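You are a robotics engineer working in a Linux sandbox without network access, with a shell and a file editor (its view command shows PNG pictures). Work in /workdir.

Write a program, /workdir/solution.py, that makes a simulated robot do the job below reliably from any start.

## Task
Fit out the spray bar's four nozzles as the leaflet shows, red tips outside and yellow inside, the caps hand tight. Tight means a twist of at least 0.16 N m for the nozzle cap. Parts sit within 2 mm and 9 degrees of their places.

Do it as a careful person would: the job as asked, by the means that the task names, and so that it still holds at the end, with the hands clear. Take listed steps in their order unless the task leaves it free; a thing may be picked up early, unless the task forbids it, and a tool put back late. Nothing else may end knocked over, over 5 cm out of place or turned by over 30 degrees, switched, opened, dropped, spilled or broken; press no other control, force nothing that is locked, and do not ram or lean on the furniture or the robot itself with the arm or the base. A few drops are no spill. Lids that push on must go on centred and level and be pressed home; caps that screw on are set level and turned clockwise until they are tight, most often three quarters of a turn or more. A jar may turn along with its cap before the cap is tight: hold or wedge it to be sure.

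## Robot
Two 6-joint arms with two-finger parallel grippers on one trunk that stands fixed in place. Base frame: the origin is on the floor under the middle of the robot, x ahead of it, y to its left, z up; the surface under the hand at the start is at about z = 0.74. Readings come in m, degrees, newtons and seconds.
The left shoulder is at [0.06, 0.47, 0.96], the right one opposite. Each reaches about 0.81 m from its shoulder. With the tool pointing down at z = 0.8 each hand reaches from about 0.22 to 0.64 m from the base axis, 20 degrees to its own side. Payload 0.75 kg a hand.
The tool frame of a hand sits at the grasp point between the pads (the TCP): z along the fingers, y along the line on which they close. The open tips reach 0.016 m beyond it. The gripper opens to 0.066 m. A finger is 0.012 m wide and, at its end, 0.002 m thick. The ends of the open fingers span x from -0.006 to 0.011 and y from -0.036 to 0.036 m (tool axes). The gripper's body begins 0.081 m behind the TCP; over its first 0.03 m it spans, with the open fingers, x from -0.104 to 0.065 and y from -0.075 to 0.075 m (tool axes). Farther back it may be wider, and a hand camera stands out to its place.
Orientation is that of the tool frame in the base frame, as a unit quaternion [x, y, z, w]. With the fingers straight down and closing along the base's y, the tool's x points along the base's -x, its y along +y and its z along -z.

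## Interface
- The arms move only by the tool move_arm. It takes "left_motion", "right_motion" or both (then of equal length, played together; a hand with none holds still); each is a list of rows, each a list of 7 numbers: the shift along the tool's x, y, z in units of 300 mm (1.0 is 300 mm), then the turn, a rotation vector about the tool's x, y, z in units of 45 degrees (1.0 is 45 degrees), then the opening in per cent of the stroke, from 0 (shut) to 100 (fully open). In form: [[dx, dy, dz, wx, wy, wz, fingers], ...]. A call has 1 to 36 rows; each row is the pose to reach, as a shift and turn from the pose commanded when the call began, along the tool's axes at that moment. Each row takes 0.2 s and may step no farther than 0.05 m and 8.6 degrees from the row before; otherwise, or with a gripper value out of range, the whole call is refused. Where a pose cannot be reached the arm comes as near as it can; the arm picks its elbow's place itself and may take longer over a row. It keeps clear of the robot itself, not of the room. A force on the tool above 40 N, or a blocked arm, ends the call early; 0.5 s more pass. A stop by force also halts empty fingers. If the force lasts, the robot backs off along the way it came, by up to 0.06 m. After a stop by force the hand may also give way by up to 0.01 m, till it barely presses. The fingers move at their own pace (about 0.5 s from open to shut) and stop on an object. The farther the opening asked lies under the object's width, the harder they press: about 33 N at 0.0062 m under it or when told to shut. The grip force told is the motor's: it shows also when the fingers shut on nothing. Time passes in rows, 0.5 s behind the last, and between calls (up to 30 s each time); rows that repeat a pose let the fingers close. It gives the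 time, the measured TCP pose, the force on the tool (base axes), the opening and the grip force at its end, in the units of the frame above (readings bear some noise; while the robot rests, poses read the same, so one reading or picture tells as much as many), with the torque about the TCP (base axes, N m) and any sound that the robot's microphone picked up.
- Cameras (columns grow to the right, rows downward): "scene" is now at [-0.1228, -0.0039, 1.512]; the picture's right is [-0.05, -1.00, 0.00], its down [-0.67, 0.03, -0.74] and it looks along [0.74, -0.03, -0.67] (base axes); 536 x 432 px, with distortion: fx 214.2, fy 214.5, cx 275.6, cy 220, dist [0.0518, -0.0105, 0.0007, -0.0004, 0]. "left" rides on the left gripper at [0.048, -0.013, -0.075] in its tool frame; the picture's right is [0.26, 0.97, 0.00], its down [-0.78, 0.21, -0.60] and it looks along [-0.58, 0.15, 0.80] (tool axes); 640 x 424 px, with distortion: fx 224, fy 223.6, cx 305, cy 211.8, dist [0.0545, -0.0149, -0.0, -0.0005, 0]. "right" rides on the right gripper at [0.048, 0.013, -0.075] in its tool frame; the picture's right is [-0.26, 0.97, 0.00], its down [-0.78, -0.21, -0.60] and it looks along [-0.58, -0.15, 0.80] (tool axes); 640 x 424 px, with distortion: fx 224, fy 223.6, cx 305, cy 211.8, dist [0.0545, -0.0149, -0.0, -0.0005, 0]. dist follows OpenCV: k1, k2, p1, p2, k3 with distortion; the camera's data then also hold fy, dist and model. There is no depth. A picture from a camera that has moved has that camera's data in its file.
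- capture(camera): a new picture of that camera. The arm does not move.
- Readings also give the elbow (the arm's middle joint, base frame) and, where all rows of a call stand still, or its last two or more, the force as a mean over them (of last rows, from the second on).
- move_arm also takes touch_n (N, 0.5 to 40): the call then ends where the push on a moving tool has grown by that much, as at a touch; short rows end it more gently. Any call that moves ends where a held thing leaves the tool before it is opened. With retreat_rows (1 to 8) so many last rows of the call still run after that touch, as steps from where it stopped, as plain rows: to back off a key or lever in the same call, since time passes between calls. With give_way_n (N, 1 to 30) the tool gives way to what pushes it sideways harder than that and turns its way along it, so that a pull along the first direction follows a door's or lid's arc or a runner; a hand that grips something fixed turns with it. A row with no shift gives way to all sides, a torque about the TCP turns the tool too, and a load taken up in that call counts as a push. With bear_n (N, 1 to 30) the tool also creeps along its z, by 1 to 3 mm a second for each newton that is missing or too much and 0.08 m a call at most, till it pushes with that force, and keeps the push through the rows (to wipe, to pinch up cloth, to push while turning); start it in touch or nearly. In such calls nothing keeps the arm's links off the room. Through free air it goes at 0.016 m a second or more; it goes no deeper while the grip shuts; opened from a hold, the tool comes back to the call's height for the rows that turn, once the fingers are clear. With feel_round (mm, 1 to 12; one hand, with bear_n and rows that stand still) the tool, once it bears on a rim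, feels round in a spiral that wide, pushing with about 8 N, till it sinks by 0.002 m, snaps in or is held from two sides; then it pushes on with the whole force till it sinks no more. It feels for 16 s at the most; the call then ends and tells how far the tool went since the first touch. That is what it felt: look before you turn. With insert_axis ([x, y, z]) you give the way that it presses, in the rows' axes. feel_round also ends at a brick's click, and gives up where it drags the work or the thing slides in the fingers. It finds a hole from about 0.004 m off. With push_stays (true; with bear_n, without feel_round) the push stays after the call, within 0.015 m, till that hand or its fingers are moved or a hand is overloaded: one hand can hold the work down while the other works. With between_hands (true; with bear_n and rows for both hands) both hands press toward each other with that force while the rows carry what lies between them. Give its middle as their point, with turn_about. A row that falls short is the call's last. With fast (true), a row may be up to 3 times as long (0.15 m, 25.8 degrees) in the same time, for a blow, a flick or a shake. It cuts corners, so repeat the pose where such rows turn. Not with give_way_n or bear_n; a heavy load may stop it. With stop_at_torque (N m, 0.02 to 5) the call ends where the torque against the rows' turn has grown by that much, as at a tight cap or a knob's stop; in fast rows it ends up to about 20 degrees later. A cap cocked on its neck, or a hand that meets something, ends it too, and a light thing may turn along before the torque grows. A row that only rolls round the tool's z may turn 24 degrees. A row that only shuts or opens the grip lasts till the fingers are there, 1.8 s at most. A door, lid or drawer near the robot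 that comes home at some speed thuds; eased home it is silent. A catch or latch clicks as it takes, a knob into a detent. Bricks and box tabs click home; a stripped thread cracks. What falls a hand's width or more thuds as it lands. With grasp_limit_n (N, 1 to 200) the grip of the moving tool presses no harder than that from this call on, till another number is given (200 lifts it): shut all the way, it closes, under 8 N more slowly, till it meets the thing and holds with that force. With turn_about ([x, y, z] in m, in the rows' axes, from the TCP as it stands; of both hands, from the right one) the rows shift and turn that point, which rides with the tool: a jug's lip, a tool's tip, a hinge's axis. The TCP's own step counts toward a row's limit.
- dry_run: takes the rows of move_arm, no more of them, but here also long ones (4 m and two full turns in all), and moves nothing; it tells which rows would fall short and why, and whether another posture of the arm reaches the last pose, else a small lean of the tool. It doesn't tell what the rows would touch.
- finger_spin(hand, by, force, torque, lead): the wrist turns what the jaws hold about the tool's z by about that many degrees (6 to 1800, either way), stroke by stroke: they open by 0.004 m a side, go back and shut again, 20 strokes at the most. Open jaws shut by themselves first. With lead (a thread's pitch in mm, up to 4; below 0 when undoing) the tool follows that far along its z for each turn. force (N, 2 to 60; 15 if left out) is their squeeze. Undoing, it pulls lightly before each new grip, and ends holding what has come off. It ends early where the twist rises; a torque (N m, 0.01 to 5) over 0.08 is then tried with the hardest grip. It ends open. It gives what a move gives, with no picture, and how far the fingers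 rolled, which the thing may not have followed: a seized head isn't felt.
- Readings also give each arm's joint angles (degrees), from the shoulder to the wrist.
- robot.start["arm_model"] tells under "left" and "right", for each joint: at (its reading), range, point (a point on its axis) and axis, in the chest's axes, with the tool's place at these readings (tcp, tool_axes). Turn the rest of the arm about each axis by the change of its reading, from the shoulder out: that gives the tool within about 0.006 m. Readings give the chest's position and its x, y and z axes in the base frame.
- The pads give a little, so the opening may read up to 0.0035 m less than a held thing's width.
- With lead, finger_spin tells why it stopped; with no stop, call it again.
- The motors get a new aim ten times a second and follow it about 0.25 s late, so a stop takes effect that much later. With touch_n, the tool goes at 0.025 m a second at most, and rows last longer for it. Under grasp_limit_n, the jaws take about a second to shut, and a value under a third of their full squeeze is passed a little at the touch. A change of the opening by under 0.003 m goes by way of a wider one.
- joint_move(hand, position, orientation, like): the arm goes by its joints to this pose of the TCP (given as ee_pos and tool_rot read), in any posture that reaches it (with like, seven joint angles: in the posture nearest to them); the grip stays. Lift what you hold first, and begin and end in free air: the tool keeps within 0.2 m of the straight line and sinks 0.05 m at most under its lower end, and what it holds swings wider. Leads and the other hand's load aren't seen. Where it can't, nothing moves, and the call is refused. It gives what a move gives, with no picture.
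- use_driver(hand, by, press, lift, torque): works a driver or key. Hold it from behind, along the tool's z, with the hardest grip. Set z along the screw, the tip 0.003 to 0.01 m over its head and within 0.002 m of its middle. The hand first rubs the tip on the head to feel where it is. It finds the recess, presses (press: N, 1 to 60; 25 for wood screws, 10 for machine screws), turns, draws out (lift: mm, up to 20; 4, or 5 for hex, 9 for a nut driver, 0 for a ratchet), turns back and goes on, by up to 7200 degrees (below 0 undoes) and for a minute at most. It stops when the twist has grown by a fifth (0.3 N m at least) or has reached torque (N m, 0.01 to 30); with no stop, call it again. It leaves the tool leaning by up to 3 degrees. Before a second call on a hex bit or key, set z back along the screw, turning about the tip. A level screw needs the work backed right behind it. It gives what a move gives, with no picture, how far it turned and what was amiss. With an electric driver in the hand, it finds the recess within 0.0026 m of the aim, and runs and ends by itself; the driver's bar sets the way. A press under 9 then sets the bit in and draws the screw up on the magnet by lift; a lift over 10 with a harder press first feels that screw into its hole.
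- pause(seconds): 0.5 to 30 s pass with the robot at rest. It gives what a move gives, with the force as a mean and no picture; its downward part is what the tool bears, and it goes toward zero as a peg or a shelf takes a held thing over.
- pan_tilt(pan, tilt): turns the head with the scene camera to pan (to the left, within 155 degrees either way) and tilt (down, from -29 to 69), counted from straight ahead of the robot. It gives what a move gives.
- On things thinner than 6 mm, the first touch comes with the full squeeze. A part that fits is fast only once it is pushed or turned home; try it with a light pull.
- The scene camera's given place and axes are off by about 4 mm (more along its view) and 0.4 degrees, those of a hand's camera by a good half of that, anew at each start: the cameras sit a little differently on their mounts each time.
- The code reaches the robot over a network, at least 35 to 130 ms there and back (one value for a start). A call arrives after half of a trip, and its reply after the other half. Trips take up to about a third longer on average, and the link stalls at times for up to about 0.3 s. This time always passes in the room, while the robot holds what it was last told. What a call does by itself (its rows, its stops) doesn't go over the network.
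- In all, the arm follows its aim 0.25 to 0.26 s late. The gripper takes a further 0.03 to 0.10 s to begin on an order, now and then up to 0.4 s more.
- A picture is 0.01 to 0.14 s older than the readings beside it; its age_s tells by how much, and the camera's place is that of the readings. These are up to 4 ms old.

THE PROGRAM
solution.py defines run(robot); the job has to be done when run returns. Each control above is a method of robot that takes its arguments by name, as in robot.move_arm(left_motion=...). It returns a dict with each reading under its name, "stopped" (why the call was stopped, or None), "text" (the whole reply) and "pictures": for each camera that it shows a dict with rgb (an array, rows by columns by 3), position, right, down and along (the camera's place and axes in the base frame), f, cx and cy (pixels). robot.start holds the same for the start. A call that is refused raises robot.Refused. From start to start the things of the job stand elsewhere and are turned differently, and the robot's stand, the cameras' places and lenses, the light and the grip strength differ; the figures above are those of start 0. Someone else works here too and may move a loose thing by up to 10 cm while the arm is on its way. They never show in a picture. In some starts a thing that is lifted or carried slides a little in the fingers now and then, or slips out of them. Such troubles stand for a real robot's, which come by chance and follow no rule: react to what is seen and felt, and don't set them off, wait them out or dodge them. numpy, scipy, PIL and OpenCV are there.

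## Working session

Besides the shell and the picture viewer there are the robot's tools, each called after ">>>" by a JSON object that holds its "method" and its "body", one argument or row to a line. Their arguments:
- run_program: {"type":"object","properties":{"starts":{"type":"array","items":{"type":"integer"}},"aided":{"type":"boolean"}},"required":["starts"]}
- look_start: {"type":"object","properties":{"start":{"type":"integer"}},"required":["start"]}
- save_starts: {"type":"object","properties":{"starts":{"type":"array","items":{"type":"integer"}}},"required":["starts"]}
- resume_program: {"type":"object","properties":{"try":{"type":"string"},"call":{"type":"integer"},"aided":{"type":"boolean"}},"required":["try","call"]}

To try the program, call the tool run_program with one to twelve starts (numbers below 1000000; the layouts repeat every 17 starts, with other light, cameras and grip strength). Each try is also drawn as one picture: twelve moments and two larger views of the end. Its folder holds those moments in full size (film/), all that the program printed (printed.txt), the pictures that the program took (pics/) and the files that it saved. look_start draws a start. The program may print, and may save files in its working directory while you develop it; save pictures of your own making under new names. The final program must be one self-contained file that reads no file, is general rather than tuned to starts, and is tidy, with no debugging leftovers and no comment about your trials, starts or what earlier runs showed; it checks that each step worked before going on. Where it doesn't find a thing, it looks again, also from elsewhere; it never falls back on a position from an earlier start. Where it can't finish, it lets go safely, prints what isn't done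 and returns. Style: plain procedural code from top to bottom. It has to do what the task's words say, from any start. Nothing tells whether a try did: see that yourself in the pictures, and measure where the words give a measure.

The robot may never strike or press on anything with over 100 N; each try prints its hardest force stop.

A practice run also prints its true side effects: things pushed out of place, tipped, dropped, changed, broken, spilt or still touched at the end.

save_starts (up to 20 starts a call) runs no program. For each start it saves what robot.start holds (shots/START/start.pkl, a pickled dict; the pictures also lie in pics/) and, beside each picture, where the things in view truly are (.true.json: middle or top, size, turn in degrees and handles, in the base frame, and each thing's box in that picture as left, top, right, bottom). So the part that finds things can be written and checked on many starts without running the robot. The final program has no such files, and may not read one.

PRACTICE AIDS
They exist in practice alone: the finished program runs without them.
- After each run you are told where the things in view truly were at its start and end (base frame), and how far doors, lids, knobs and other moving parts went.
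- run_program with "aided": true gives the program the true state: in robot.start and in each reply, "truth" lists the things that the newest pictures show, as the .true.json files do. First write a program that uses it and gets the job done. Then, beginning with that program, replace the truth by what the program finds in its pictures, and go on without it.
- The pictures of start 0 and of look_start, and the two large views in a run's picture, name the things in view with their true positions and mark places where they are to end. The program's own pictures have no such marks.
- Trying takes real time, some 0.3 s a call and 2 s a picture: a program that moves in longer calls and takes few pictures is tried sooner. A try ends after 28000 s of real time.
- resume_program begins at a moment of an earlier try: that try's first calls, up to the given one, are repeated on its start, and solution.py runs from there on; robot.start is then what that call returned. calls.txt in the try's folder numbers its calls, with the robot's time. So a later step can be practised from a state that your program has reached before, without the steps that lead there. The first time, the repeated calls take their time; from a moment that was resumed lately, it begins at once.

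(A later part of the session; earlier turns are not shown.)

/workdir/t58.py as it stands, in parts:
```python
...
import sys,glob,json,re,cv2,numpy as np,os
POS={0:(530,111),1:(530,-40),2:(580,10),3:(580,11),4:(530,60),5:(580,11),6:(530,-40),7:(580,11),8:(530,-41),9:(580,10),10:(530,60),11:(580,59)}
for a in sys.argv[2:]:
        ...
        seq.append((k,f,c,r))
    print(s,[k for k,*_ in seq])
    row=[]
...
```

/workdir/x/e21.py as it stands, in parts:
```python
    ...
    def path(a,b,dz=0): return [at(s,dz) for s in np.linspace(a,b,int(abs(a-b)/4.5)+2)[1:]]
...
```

```bash
cd /workdir
sed -i 's/print(s,\[k for k,\*_ in seq\])/print(s,"".join(str(k) for k,*_ in seq))/; s/11:(580,59)}/11:(580,59),12:(480,10),13:(580,11),14:(530,-40),15:(530,-40),16:(580,-40)}/' t58.py; python3 t58.py 044
for d in runs/04[34]_*; do echo $d $(ls $d/pics | grep scene.png | sort -n | tr '\n' ' ') $(grep -c joint_move $d/calls.txt) $(grep Trouble $d/printed.txt | cut -c11-70); done; grep -v 'move_arm$\|capture$' runs/044_start1015/calls.txt runs/044_start2016/calls.txt | head -20
```

```text
1015 0123012301230123
1016 0123012301230123
1017 0123012301230123
1018 0123012301230123
1019 0123012301230123
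2006 0123012301230123
2007 0123012301230123
2008 0123012301230123
2011 0123012301230123
2012 0123012301230123
2016 0123012301230123
2021 0123012301230123
runs/043_start1003 000_scene.png 006_scene.png 228_scene.png 8 nozzle 1: a core is not where it was.
runs/043_start1004 000_scene.png 006_scene.png 8
runs/043_start1005 000_scene.png 006_scene.png 195_scene.png 537_scene.png 8 nozzle 3: the fingers missed a strainer. nozzle 4: a red tip is not where it was.
runs/043_start1006 000_scene.png 006_scene.png 8
runs/043_start1007 000_scene.png 006_scene.png 7
runs/043_start1008 000_scene.png 006_scene.png 6
runs/043_start1009 000_scene.png 006_scene.png 503_scene.png 9 nozzle 4: the fingers missed a red tip.
runs/043_start1010 000_scene.png 006_scene.png 6
runs/043_start1011 000_scene.png 006_scene.png 8
runs/043_start1012 000_scene.png 006_scene.png 8
runs/043_start1013 000_scene.png 006_scene.png 425_scene.png 6 nozzle 1: a red tip is not where it was.
runs/043_start1014 000_scene.png 006_scene.png 8
runs/044_start1015 000_scene.png 006_scene.png 720_scene.png 9 nozzle 3: the robot reports: right hand out of reach, appro
runs/044_start1016 000_scene.png 006_scene.png 8
runs/044_start1017 000_scene.png 006_scene.png 6
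runs/044_start1018 000_scene.png 006_scene.png 479_scene.png 8 nozzle 4: a red tip is not where it was.
runs/044_start1019 000_scene.png 006_scene.png 7
runs/044_start2006 000_scene.png 006_scene.png 7
runs/044_start2007 000_scene.png 006_scene.png 6
runs/044_start2008 000_scene.png 006_scene.png 8
runs/044_start2011 000_scene.png 006_scene.png 300_scene.png 6 nozzle 3: a core is not where it was.
runs/044_start2012 000_scene.png 006_scene.png 535_scene.png 8 nozzle 1: a cap is not where it was.
runs/044_start2016 000_scene.png 006_scene.png 733_scene.png 9 nozzle 2: the robot reports: left hand out of reach, approa
runs/044_start2021 000_scene.png 006_scene.png 280_scene.png 6 nozzle 2: a core is not where it was.
runs/044_start1015/calls.txt:1 1.3 s joint_move
runs/044_start1015/calls.txt:3 4.9 s joint_move
runs/044_start1015/calls.txt:470 946.0 s joint_move
runs/044_start1015/calls.txt:560 1175.5 s joint_move
runs/044_start1015/calls.txt:582 1225.1 s joint_move
runs/044_start1015/calls.txt:648 1396.3 s joint_move
runs/044_start1015/calls.txt:664 1425.6 s joint_move
runs/044_start1015/calls.txt:667 1431.7 s joint_move
runs/044_start1015/calls.txt:823 1803.9 s joint_move
runs/044_start2016/calls.txt:1 0.8 s joint_move
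runs/044_start2016/calls.txt:3 4.5 s joint_move
runs/044_start2016/calls.txt:555 1216.9 s joint_move
runs/044_start2016/calls.txt:655 1470.2 s joint_move
runs/044_start2016/calls.txt:675 1507.1 s joint_move
runs/044_start2016/calls.txt:708 1569.0 s joint_move
runs/044_start2016/calls.txt:849 1951.6 s joint_move
runs/044_start2016/calls.txt:868 1994.1 s joint_move
runs/044_start2016/calls.txt:934 2169.1 s joint_move
```

View /workdir/v/a.png

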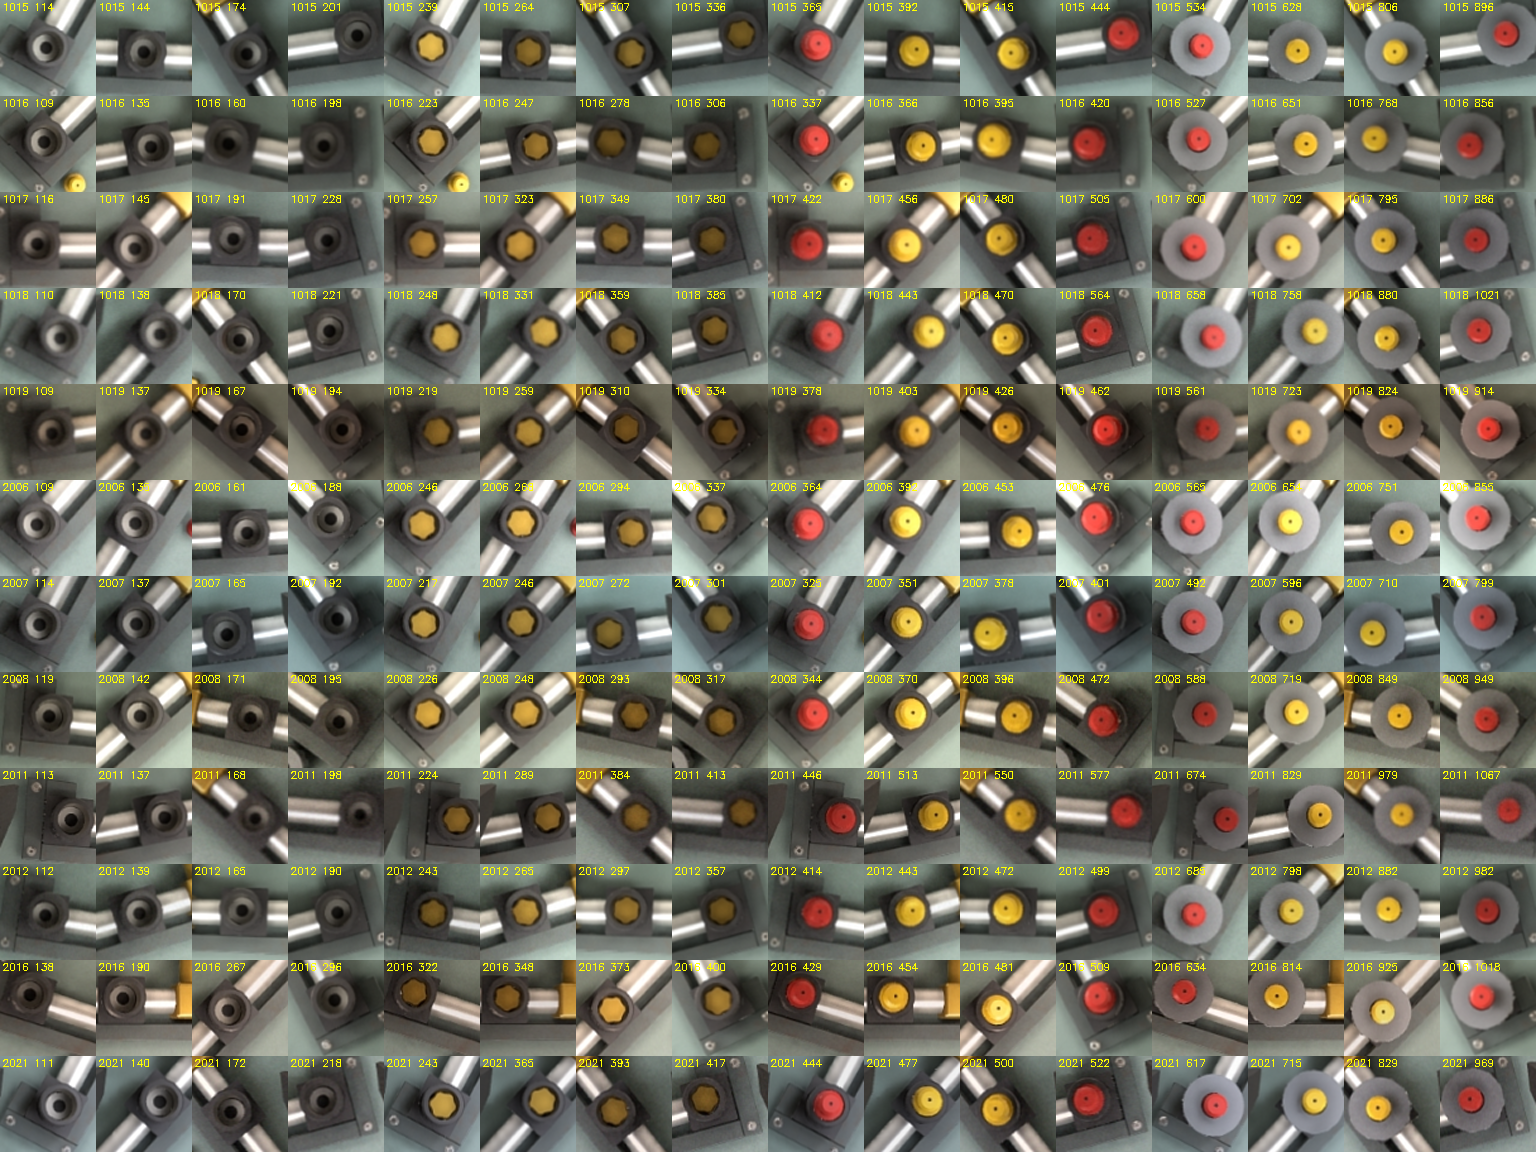

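```bash
cd /workdir; sed -n 643,668p runs/044_start1015/calls.txt | tr '\n' ';'; echo; sed -n 651,678p runs/044_start2016/calls.txt | tr '\n' ';'; echo; ls runs/044_start1015/pics | grep png | sort -n | awk -F_ '$1>690 && $1<725' | tr '\n' ' '; ls runs/044_start2016/pics | grep png | sort -n | awk -F_ '$1>700 && $1<736' | tr '\n' ' '; grep -il "out of reach" runs/0[34]*/printed.txt; grep -h -B6 "out of reach, app" runs/0[34]*/notes.txt | cut -c1-260 | head -70
```

```text
643 1384.9 s move_arm;644 1391.8 s move_arm;645 1392.7 s move_arm;646 1394.3 s move_arm;647 1395.5 s move_arm;648 1396.3 s joint_move;649 1401.8 s move_arm;650 1401.8 s capture;651 1403.5 s move_arm;652 1403.6 s capture;653 1413.1 s move_arm;654 1415.6 s move_arm;655 1415.7 s capture;656 1417.3 s move_arm;657 1418.7 s move_arm;658 1419.7 s move_arm;659 1420.5 s move_arm;660 1421.3 s move_arm;661 1422.1 s move_arm;662 1423.5 s move_arm;663 1424.8 s move_arm;664 1425.6 s joint_move;665 1430.7 s move_arm;666 1430.7 s capture;667 1431.7 s joint_move;668 1439.8 s move_arm;
651 1464.8 s move_arm;652 1466.2 s move_arm;653 1468.0 s move_arm;654 1469.4 s move_arm;655 1470.2 s joint_move;656 1478.3 s move_arm;657 1480.1 s move_arm;658 1480.2 s capture;659 1482.0 s move_arm;660 1482.1 s capture;661 1491.5 s move_arm;662 1494.0 s move_arm;663 1494.0 s capture;664 1495.6 s move_arm;665 1497.2 s move_arm;666 1498.2 s move_arm;667 1499.0 s move_arm;668 1499.8 s move_arm;669 1500.7 s move_arm;670 1501.5 s move_arm;671 1502.4 s move_arm;672 1503.2 s move_arm;673 1504.7 s move_arm;674 1506.3 s move_arm;675 1507.1 s joint_move;676 1511.5 s move_arm;677 1511.7 s capture;678 1519.7 s move_arm;
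704_right.png 706_right.png 709_right.png 720_scene.png 724_left.png 713_left.png 715_left.png 719_left.png 733_scene.png runs/031_start54/printed.txt
runs/031_start55/printed.txt
runs/031_start67/printed.txt
runs/042_start334/printed.txt
runs/044_start1015/printed.txt
runs/044_start2016/printed.txt
  open 181 T:str 580,-35,784 t0 y69;yel 581,-35,811 t0 y0;cor 580,-35,800 t0 y-102
  on neck 182 yellow 0.88 [ 0.14 -0.07  1.52] other 0.79 [ 0.12 -0.33  2.27] 0.41 T:yel 581,-35,811 t0 y0;cor 580,-35,800 t0 y-102
STEP 11 red 3 call 529 time 1013.9
  inspect red [184, 185, 186, 187] 0.55 [ 342.35 -223.34  743.68] tilt 166.58 141.96 T:red 346,-223,748 t0 y107
  direct -inf
  indirect -10.62
HINDRANCE right hand out of reach, approached as far as the arm can row 27 (row 27: the arm would meet the robot's body; short by 0.019 m and 0.0 degrees)
TROUBLE the robot reports: right hand out of reach, approached as far as the arm can
--
calibration [ 0.6  0.3 -0.   0.1 -0.1  0.  -0.2 -0.1  0.2  0.6  1.1  2.1  0.2  0.2  0.1  0.1  0.1 -0.   0.3 -0.5 -0.3 -0.3 -0.  -0.  -0.4 -0.5  0.3  1.3  0.6 -1.3 -0.1  0.1  0.1 -0.4  0.2 -0.  -6.1  1.9  0.1] 0.77 0.62
parts red 0.65 t0 blu 0.76 t0 blu 0.73 t0 cap 0.71 t0 cap 0.69 t0 cap 0.67 t180 cap 0.62 t0
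call 830
  inspect red [314, 315, 316, 317] 0.62 [ 342.87 -223.96  743.56] tilt 165.72 -144.22 T:red 346,-223,748 t0 y107
  direct -inf
  indirect -14.54
HINDRANCE right hand out of reach, approached as far as the arm can row 14 (row 14: the arm would meet the robot's body; short by 0.018 m and 0.0 degrees)
TROUBLE the robot reports: right hand out of reach, approached as far as the arm can
--
  down core 0 [ 1.4  0.4 -4.6] left 0.75 299 T:str 531,15,784 t1 y79;cor 531,14,808 t8 y19
  open 300 T:str 531,15,784 t0 y79;cor 530,15,800 t0 y7
  on neck 301 core 0.79 [ 0.02  0.23 -0.32] other 0.63 [0.04 0.17 8.93] 32.99 T:cor 530,15,800 t0 y7
STEP 7 core 3 call 786 time 1674.4
  direct 12.0
  refit 303 0.88 [-0.08 -0.08  0.05]
HINDRANCE right hand out of reach, approached as far as the arm can row 1 (row 1: the arm would meet the robot's body; short by 0.006 m and 0.0 degrees)
TROUBLE the robot reports: right hand out of reach, approached as far as the arm can
--
calibration [-0.1  1.2  0.5 -0.1  0.1  0.  -0.8 -0.4  0.2  3.5 -0.7 -4.2  0.4 -0.1 -0.  -0.1  0.2  0.  -0.  -1.3 -1.2 -0.2 -0.  -0.  -0.2 -0.2 -0.1 -0.1  1.1  0.  -0.   0.4  0.5 -0.1 -0.1 -0.   0.8  0.6 -0.2] 0.79 0.63
parts red 0.76 t0 red 0.73 t0 red 0.46 t148 blu 0.81 t0 blu 0.78 t0 yel 0.82 t0 yel 0.83 t0 cor 0.84 t0 cor 0.75 t38 cap 0.73 t0 cap 0.69 t0 cap 0.63 t0 cap 0.66 t0 cap 0.49 t134 str 0.43 t95 str 0.47 t142 str 0.46 t88
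call 321
  inspect core [121, 122, 123, 124] 0.72 [347.5   76.25 746.93] tilt 35.26 176.76 T:cor 347,79,747 t36 y-28
  direct -inf
  indirect 8.85
HINDRANCE left hand out of reach, approached as far as the arm can row 27 (row 27: the arm would meet the robot's body; short by 0.006 m and 0.0 degrees)
TROUBLE the robot reports: left hand out of reach, approached as far as the arm can
```

```bash
cd /workdir; cat > t59.py <<'E'
# the three pictures before each repeated survey
import sys,glob,os,cv2,numpy as np
rows=[]
for d in sorted(sum([glob.glob(f'runs/{r}_*') for r in sys.argv[1:]],[])):
    fs=sorted(glob.glob(d+'/pics/*.png'),key=lambda f:int(os.path.basename(f).split('_')[0]))
    for i,f in enumerate(fs):
        if 'scene' in f and i>10:
            row=[]
            for g in fs[i-2:i]:
                im=cv2.resize(cv2.imread(g)[60:340,110:510],(360,252)); cv2.putText(im,d[-4:]+' '+os.path.basename(g),(3,14),0,0.5,(0,255,255),1); row.append(im)
            rows.append(np.hstack(row+[np.full((252,8,3),255,np.uint8)]))
if len(rows)%2: rows.append(rows[0]*0)
cv2.imwrite('v/a.png',np.vstack([np.hstack(rows[i:i+2]) for i in range(0,len(rows),2)]))
E
python3 t59.py 043 044
```

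```text
(no output)
```

View /workdir/v/a.png

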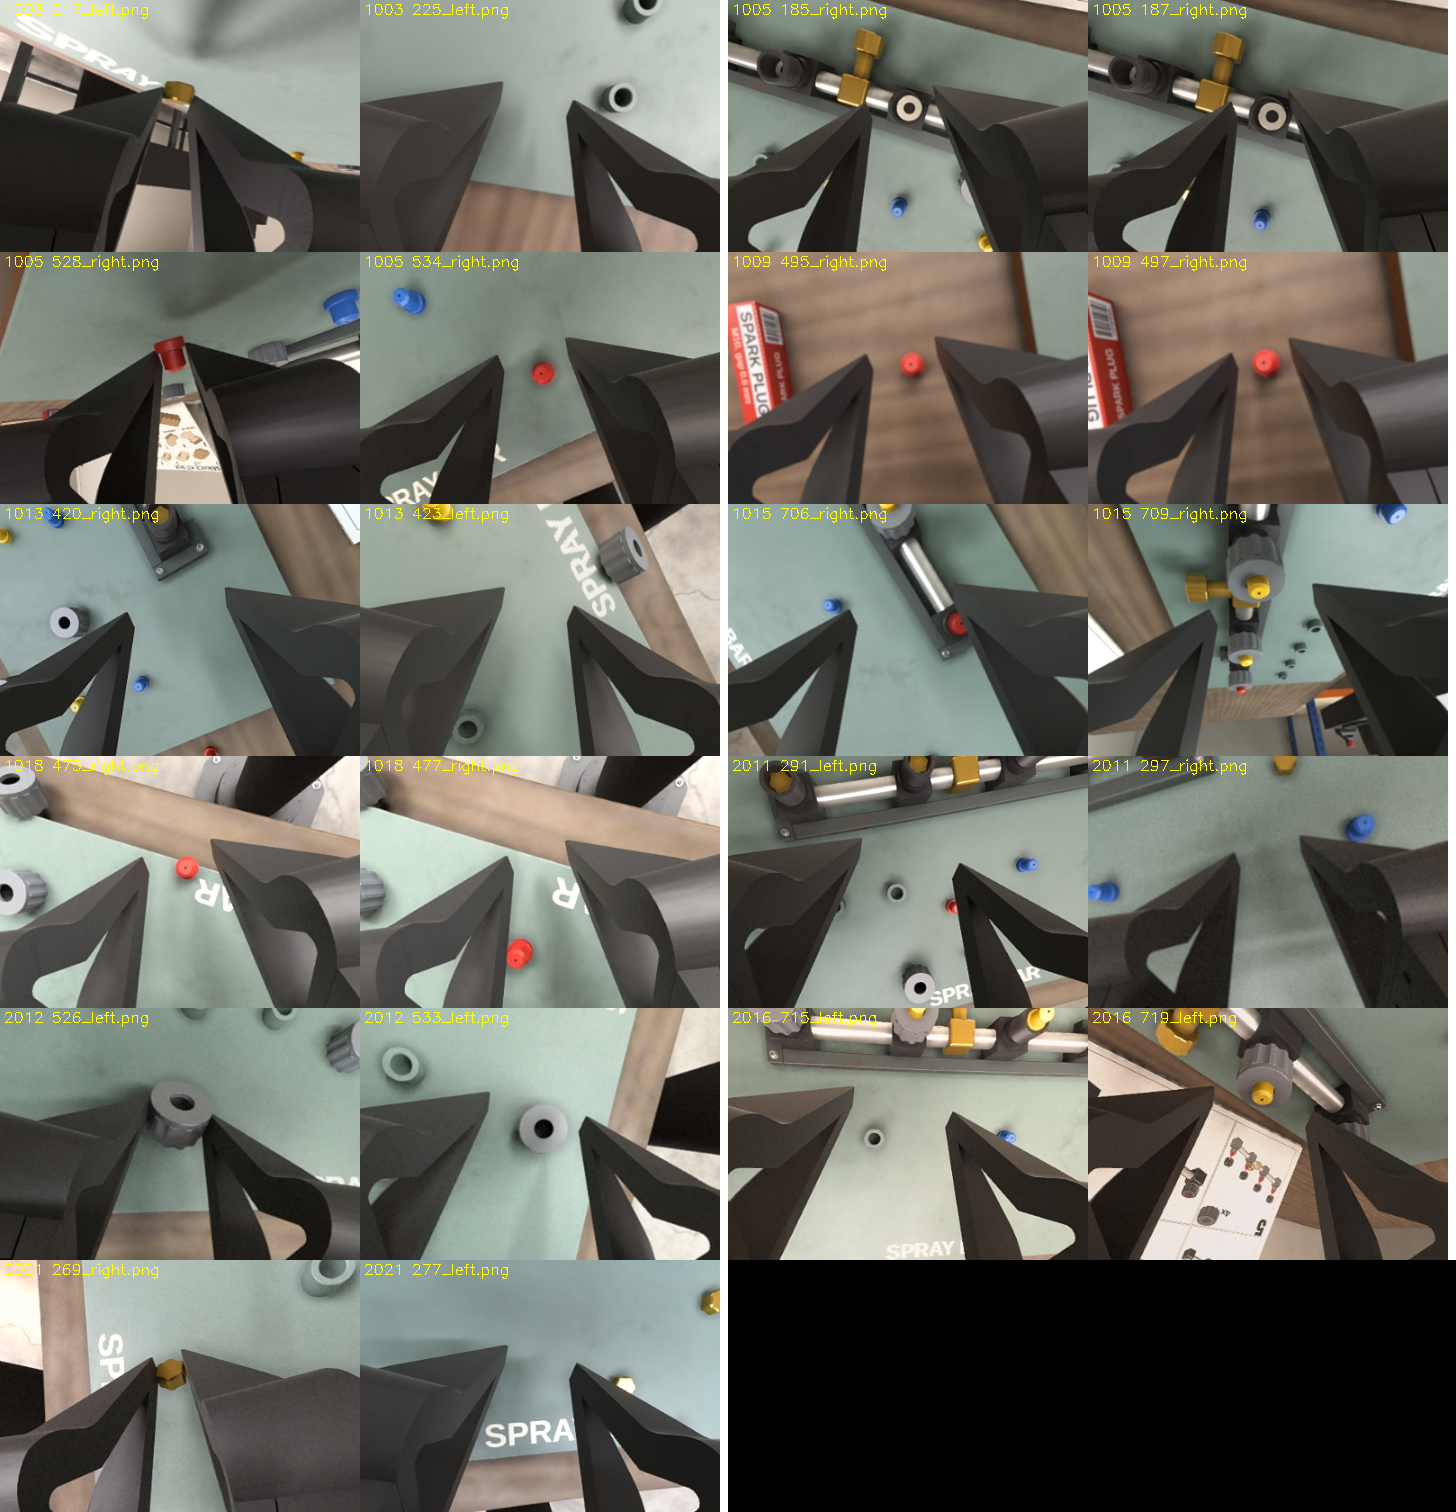

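```bash
cd /workdir; cmp solution.py old/solution_043.py && echo same; cat > solution.py <<'E'
def run(robot):
    print(robot.start["text"][:2500])
    print([k for k in robot.start])
E
```

```text
same
```

>>> {"method": "resume_program", "body": {
  "try": "044_start1015",
  "call": 661,
  "aided": true
}}

```text
start 1015: the program ran to its end; ended at 1422 s after 0 calls; force stops 0; side effects: bar cap1 is still touched; picture: runs/045_start1015/film.png
truly, at the start (base frame, m): nozzle strainer middle [0.433, 0.165, 0.766], turned 62.0 degrees; swirl core middle [0.261, -0.166, 0.758], turned 124.0 degrees; red spray tip middle [0.264, -0.364, 0.748], turned -162.0 degrees; nozzle strainer middle [0.425, -0.002, 0.766], turned -32.0 degrees; swirl core middle [0.379, 0.35, 0.744], turned 1.0 degrees; yellow spray tip middle [0.487, -0.253, 0.761], turned 118.0 degrees; nozzle strainer middle [0.354, 0.311, 0.766], turned -93.0 degrees; swirl core middle [0.292, 0.044, 0.758], turned -136.0 degrees; yellow spray tip middle [0.338, -0.226, 0.761], turned -174.0 degrees; nozzle strainer middle [0.48, 0.257, 0.766], turned 116.0 degrees; swirl core middle [0.369, 0.15, 0.758], turned -96.0 degrees; red spray tip middle [0.428, 0.052, 0.761], turned 171.0 degrees; nozzle cap middle [0.292, -0.036, 0.763], turned 89.0 degrees; nozzle cap middle [0.271, -0.243, 0.763], turned 103.0 degrees; nozzle cap middle [0.328, -0.359, 0.749], turned 149.0 degrees; nozzle cap middle [0.322, -0.093, 0.763], turned 75.0 degrees
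truly, at the end (base frame, m): nozzle strainer middle [0.479, -0.034, 0.784], turned 121.0 degrees; nozzle strainer middle [0.479, -0.124, 0.784], turned -29.0 degrees; swirl core middle [0.48, 0.146, 0.8], turned 1.0 degrees; yellow spray tip middle [0.48, -0.034, 0.812], turned 89.0 degrees; nozzle strainer middle [0.48, 0.145, 0.784], turned 91.0 degrees; yellow spray tip middle [0.48, 0.056, 0.812], turned -29.0 degrees; nozzle strainer middle [0.48, 0.056, 0.784], turned -156.0 degrees; swirl core middle [0.48, 0.056, 0.8], turned 60.0 degrees; red spray tip middle [0.48, 0.146, 0.812], turned 62.0 degrees; nozzle cap middle [0.479, 0.146, 0.804], turned 92.0 degrees; nozzle cap middle [0.479, -0.034, 0.804], turned 55.0 degrees; nozzle cap middle [0.328, -0.359, 0.749], turned 149.0 degrees; nozzle cap middle [0.479, 0.056, 0.803], turned 3.0 degrees; spray bar pipe middle [0.495, 0.011, 0.782], turned -90.0 degrees; blue spray tip middle [0.39, -0.05, 0.761], turned -90.0 degrees; spray bar board middle [0.405, 0.01, 0.752], turned -90.0 degrees
time: 1422.1
left_ee_pos: [0.3338, 0.4782, 0.978]
left_tool_rot: [-0.002, 1.0, -0.004, 0.008]
left_wrist_force: [-0.9, 0.3, -0.2]
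left_ft_torque: [-0.01, 0.01, -0.03]
left_grip_width: 0.0498
left_grasp_force: 0.1
left_joint angles: [-2.1, -14.2, 0.0, 121.2, 0.5, 72.2, -2.1]
left_elbow: [0.044, 0.4689, 1.2652]
right_ee_pos: [0.4802, -0.0372, 0.8178]
right_tool_rot: [0.722, -0.658, -0.16, -0.143]
right_wrist_force: [9.0, 6.3, 0.7]
right_ft_torque: [-0.03, 0.13, 0.56]
right_grip_width: 0.0294
right_grasp_force: 33.2
right_joint angles: [39.2, 51.2, 0.0, 58.7, 24.3, 58.3, -66.9]
right_elbow: [0.2701, -0.2992, 1.1011]
right joints allow a turn about the tool's z of: [230.0, -110.0]
chest position: [0.0001, -0.0001, 0.9599]
chest axes: [[1.0, 0.0, 0.0], [0.0, 1.0, 0.0], [0.0, 0.0, 1.0]]
head pan, tilt: [1.7, 45.0]
['stopped', 'text', 'time', 'left_ee_pos', 'left_tool_rot', 'left_wrist_force', 'left_ft_torque', 'left_grip_width', 'left_grasp_force', 'left_joint angles', 'left_elbow', 'right_ee_pos', 'right_tool_rot', 'right_wrist_force', 'right_ft_torque', 'right_grip_width', 'right_grasp_force', 'right_joint angles', 'right_elbow', "right joints allow a turn about the tool's z of", 'chest position', 'chest axes', 'head pan, tilt', 'truth', 'pictures', 'arm_model']
```

```bash
cd /workdir; cp old/solution_043.py solution.py
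```

```text
(no output)
```

```bash
cd /workdir; cat > solution.py <<'E'
def run(robot):
    for rows in ([[0,0,0,0,0,0,69.7]], [[0,0,0,0,0,0,69.7]], [[0,0,-0.03,0,0,0,69.7]]):
        r = robot.move_arm(right_motion=rows)
        print([l for l in r["text"].split("\n") if not l.startswith(("left", "chest", "head"))])
E
```

```text
(no output)
```

>>> {"method": "resume_program", "body": {
  "try": "044_start1015",
  "call": 661,
  "aided": true
}}

```text
start 1015: the program ran to its end; ended at 1425 s after 3 calls; force stops 0; side effects: none; picture: runs/046_start1015/film.png
truly, at the start (base frame, m): nozzle strainer middle [0.433, 0.165, 0.766], turned 62.0 degrees; swirl core middle [0.261, -0.166, 0.758], turned 124.0 degrees; red spray tip middle [0.264, -0.364, 0.748], turned -162.0 degrees; nozzle strainer middle [0.425, -0.002, 0.766], turned -32.0 degrees; swirl core middle [0.379, 0.35, 0.744], turned 1.0 degrees; yellow spray tip middle [0.487, -0.253, 0.761], turned 118.0 degrees; nozzle strainer middle [0.354, 0.311, 0.766], turned -93.0 degrees; swirl core middle [0.292, 0.044, 0.758], turned -136.0 degrees; yellow spray tip middle [0.338, -0.226, 0.761], turned -174.0 degrees; nozzle strainer middle [0.48, 0.257, 0.766], turned 116.0 degrees; swirl core middle [0.369, 0.15, 0.758], turned -96.0 degrees; red spray tip middle [0.428, 0.052, 0.761], turned 171.0 degrees; nozzle cap middle [0.292, -0.036, 0.763], turned 89.0 degrees; nozzle cap middle [0.271, -0.243, 0.763], turned 103.0 degrees; nozzle cap middle [0.328, -0.359, 0.749], turned 149.0 degrees; nozzle cap middle [0.322, -0.093, 0.763], turned 75.0 degrees
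truly, at the end (base frame, m): yellow spray tip middle [0.48, -0.034, 0.811], turned 89.0 degrees; yellow spray tip middle [0.48, 0.056, 0.811], turned -29.0 degrees; red spray tip middle [0.48, 0.146, 0.811], turned 62.0 degrees; nozzle cap middle [0.48, 0.146, 0.803], turned 92.0 degrees; nozzle cap middle [0.48, -0.034, 0.803], turned 55.0 degrees; nozzle cap middle [0.328, -0.359, 0.749], turned 149.0 degrees; nozzle cap middle [0.48, 0.056, 0.803], turned 3.0 degrees; spray bar pipe middle [0.495, 0.011, 0.781], turned -90.0 degrees; blue spray tip middle [0.39, -0.05, 0.761], turned -90.0 degrees; spray bar board middle [0.405, 0.01, 0.752], turned -90.0 degrees; spray bar leaflet middle [0.724, -0.034, 0.873], turned -93.0 degrees; fuel filter packet middle [0.5, -0.475, 0.75], turned -85.0 degrees
['time: 1423.5', 'right_ee_pos: [0.4801, -0.0371, 0.818]', 'right_tool_rot: [0.722, -0.658, -0.16, -0.143]', 'right_wrist_force: [-2.9, -2.4, -0.2]', 'right_mean force: [-1.95, -1.47, -0.82]', 'right_ft_torque: [0.04, -0.13, -0.04]', 'right_grip_width: 0.0464', 'right_grasp_force: 0.1', 'right_joint angles: [39.2, 51.2, 0.0, 58.8, 24.3, 58.3, -66.9]', 'right_elbow: [0.2701, -0.299, 1.1021]', "right hand out of reach, approached as far as the arm can: row 1 (row 1: the arm can't take that pose from this posture; short by 0.0 m and 3.0 degrees)", "right joints allow a turn about the tool's z of: [240.0, -100.0]"]
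['time: 1424.2', 'right_ee_pos: [0.4801, -0.0371, 0.818]', 'right_tool_rot: [0.722, -0.658, -0.16, -0.143]', 'right_wrist_force: [-2.3, -1.4, 0.1]', 'right_mean force: [-2.09, -1.64, -0.71]', 'right_ft_torque: [0.09, -0.11, -0.02]', 'right_grip_width: 0.0464', 'right_grasp_force: 0.1', 'right_joint angles: [39.2, 51.2, 0.0, 58.8, 24.3, 58.3, -66.9]', 'right_elbow: [0.2701, -0.299, 1.1021]', "right joints allow a turn about the tool's z of: [240.0, -100.0]"]
['time: 1425.0', 'right_ee_pos: [0.4779, -0.0404, 0.8211]', 'right_tool_rot: [0.723, -0.659, -0.163, -0.13]', 'right_wrist_force: [2.8, 1.2, -2.4]', 'right_ft_torque: [0.15, -0.08, -0.04]', 'right_grip_width: 0.0464', 'right_grasp_force: 0.0', 'right_joint angles: [39.0, 51.2, 0.0, 57.9, 23.9, 60.6, -66.3]', 'right_elbow: [0.2708, -0.2992, 1.1011]', "right joints allow a turn about the tool's z of: [240.0, -110.0]"]
```

```bash
cd /workdir; cp old/solution_043.py solution.py
```

```text
(no output)
```

```bash
cd /workdir; cat > t60.py <<'E'
# camera pose in the last overhead check of each cap against the one before it
import sys,glob,json,numpy as np,os
POS={0:(530,111),1:(530,-40),2:(580,10),3:(580,11),4:(530,60),5:(580,11),6:(530,-40),7:(580,11),8:(530,-41),9:(580,10),10:(530,60),11:(580,59),12:(480,10),13:(580,11),14:(530,-40),15:(530,-40),16:(580,-40)}
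from scipy.spatial.transform import Rotation as R
for d in sorted(sum([glob.glob(f'runs/{r}_*') for r in sys.argv[1:]],[])):
    s=int(d.split('start')[1]); x,y=POS[s%17]
    js=sorted(glob.glob(d+'/pics/*.json'),key=lambda f:int(os.path.basename(f).split('_')[0]))
    js=[f for f in js if 'scene' not in f]; C=[json.load(open(f)) for f in js]
    seq=[]
    for f,c,n in zip(js,C,C[1:]):
        step=np.subtract(n['position'],c['position'])
        if not(0.055<np.linalg.norm(step)<0.085 and abs(step[2])<0.012 and np.dot(c['along'],n['along'])>0.995): continue
        P=np.array([[x,y+dy,808] for dy in (135,45,-45,-135)])/1000
        aim=np.array(c['position'])-step/np.linalg.norm(step)*0.01
        k=np.linalg.norm((P-aim)[:,:2],axis=1).argmin(); r=P[k]-c['position']
        if np.linalg.norm(r[:2])>0.05: continue
        if not(seq and seq[-1][0]==k): seq.append((k,[]))
        seq[-1][1].append(c)
    out=''
    for k,cs in seq[12:]:
        a,b=cs[-2:]
        M=lambda c:R.from_matrix(np.c_[c['right'],c['down'],c['along']])
        out+=' | n%d %.1fmm %.1fdeg'%(len(cs),1000*np.linalg.norm(np.subtract(a['position'],b['position'])),np.degrees((M(b)*M(a).inv()).magnitude()))
    print(s,''.join(str(len(c)) for _,c in seq[:12]),out)
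E
python3 t60.py 043 044
```

```text
1003 111111111111  | n3 1.3mm 0.3deg | n3 1.4mm 0.3deg | n3 0.8mm 0.3deg | n3 2.3mm 0.2deg
1004 111111111111  | n3 1.1mm 0.6deg | n3 1.6mm 0.2deg | n3 0.4mm 0.2deg | n3 1.3mm 0.3deg
1005 112111111111  | n3 1.7mm 0.3deg | n3 3.0mm 0.6deg | n3 1.3mm 0.4deg | n3 2.7mm 0.1deg
1006 111111121111  | n3 2.7mm 0.3deg | n3 2.6mm 0.2deg | n3 2.5mm 0.1deg | n3 2.2mm 0.4deg
1007 111111111111  | n3 1.3mm 0.4deg | n3 0.4mm 0.3deg | n3 0.9mm 0.2deg | n3 2.0mm 0.1deg
1008 111111111111  | n3 1.3mm 0.8deg | n3 5.7mm 0.6deg | n3 3.0mm 0.4deg | n3 4.1mm 0.4deg
1009 111311111111  | n3 1.6mm 0.3deg | n3 2.5mm 0.4deg | n3 1.3mm 0.2deg | n3 0.4mm 0.4deg
1010 111111121111  | n3 2.9mm 0.4deg | n3 1.6mm 0.2deg | n3 1.5mm 0.1deg | n5 1.5mm 0.3deg
1011 111111111111  | n3 2.0mm 0.3deg | n3 1.1mm 0.2deg | n3 1.5mm 0.4deg | n3 1.5mm 0.5deg
1012 111111111111  | n3 1.2mm 0.2deg | n3 1.3mm 0.3deg | n3 1.6mm 0.3deg | n3 1.3mm 0.5deg
1013 111111111111  | n3 1.4mm 0.4deg | n3 2.6mm 0.3deg | n3 0.6mm 0.1deg | n3 1.0mm 0.3deg
1014 111111111111  | n3 0.9mm 0.2deg | n3 1.8mm 0.4deg | n3 3.8mm 0.5deg | n3 1.4mm 0.3deg
1015 111121211111  | n3 1.1mm 0.1deg | n3 2.3mm 0.4deg | n4 3.3mm 0.4deg | n3 2.1mm 0.3deg
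1016 111111111111  | n3 1.2mm 0.2deg | n3 0.8mm 0.2deg | n3 3.2mm 0.4deg | n3 1.4mm 0.2deg
1017 111112111111  | n3 0.6mm 0.3deg | n3 2.1mm 0.3deg | n3 1.7mm 0.1deg | n3 0.7mm 0.3deg
1018 111111111111  | n3 2.2mm 0.2deg | n3 2.6mm 0.2deg | n3 0.7mm 0.3deg | n3 1.2mm 0.2deg
1019 111112111111  | n3 1.3mm 0.4deg | n3 0.9mm 0.3deg | n3 1.1mm 0.2deg | n3 1.4mm 0.0deg
2006 111111121111  | n3 0.8mm 0.3deg | n3 0.4mm 0.3deg | n3 1.0mm 0.2deg | n3 0.5mm 0.2deg
2007 111111111111  | n3 0.6mm 0.3deg | n3 2.3mm 0.3deg | n3 1.1mm 0.6deg | n3 1.1mm 0.1deg
2008 111111111111  | n3 1.3mm 0.2deg | n3 1.4mm 0.3deg | n3 0.9mm 0.2deg | n3 2.0mm 0.4deg
2011 111111111211  | n3 1.2mm 0.3deg | n5 1.3mm 0.4deg | n3 5.3mm 0.3deg | n3 2.5mm 0.4deg
2012 111121111111  | n3 0.8mm 0.4deg | n3 1.4mm 0.5deg | n3 1.8mm 0.2deg | n3 2.4mm 0.4deg
2016 111111111111  | n3 1.6mm 0.4deg | n4 3.4mm 0.3deg | n3 2.8mm 0.3deg | n3 1.9mm 0.5deg
2021 111111111111  | n3 1.5mm 0.3deg | n3 1.7mm 0.4deg | n3 1.2mm 0.3deg | n3 0.6mm 0.2deg
```

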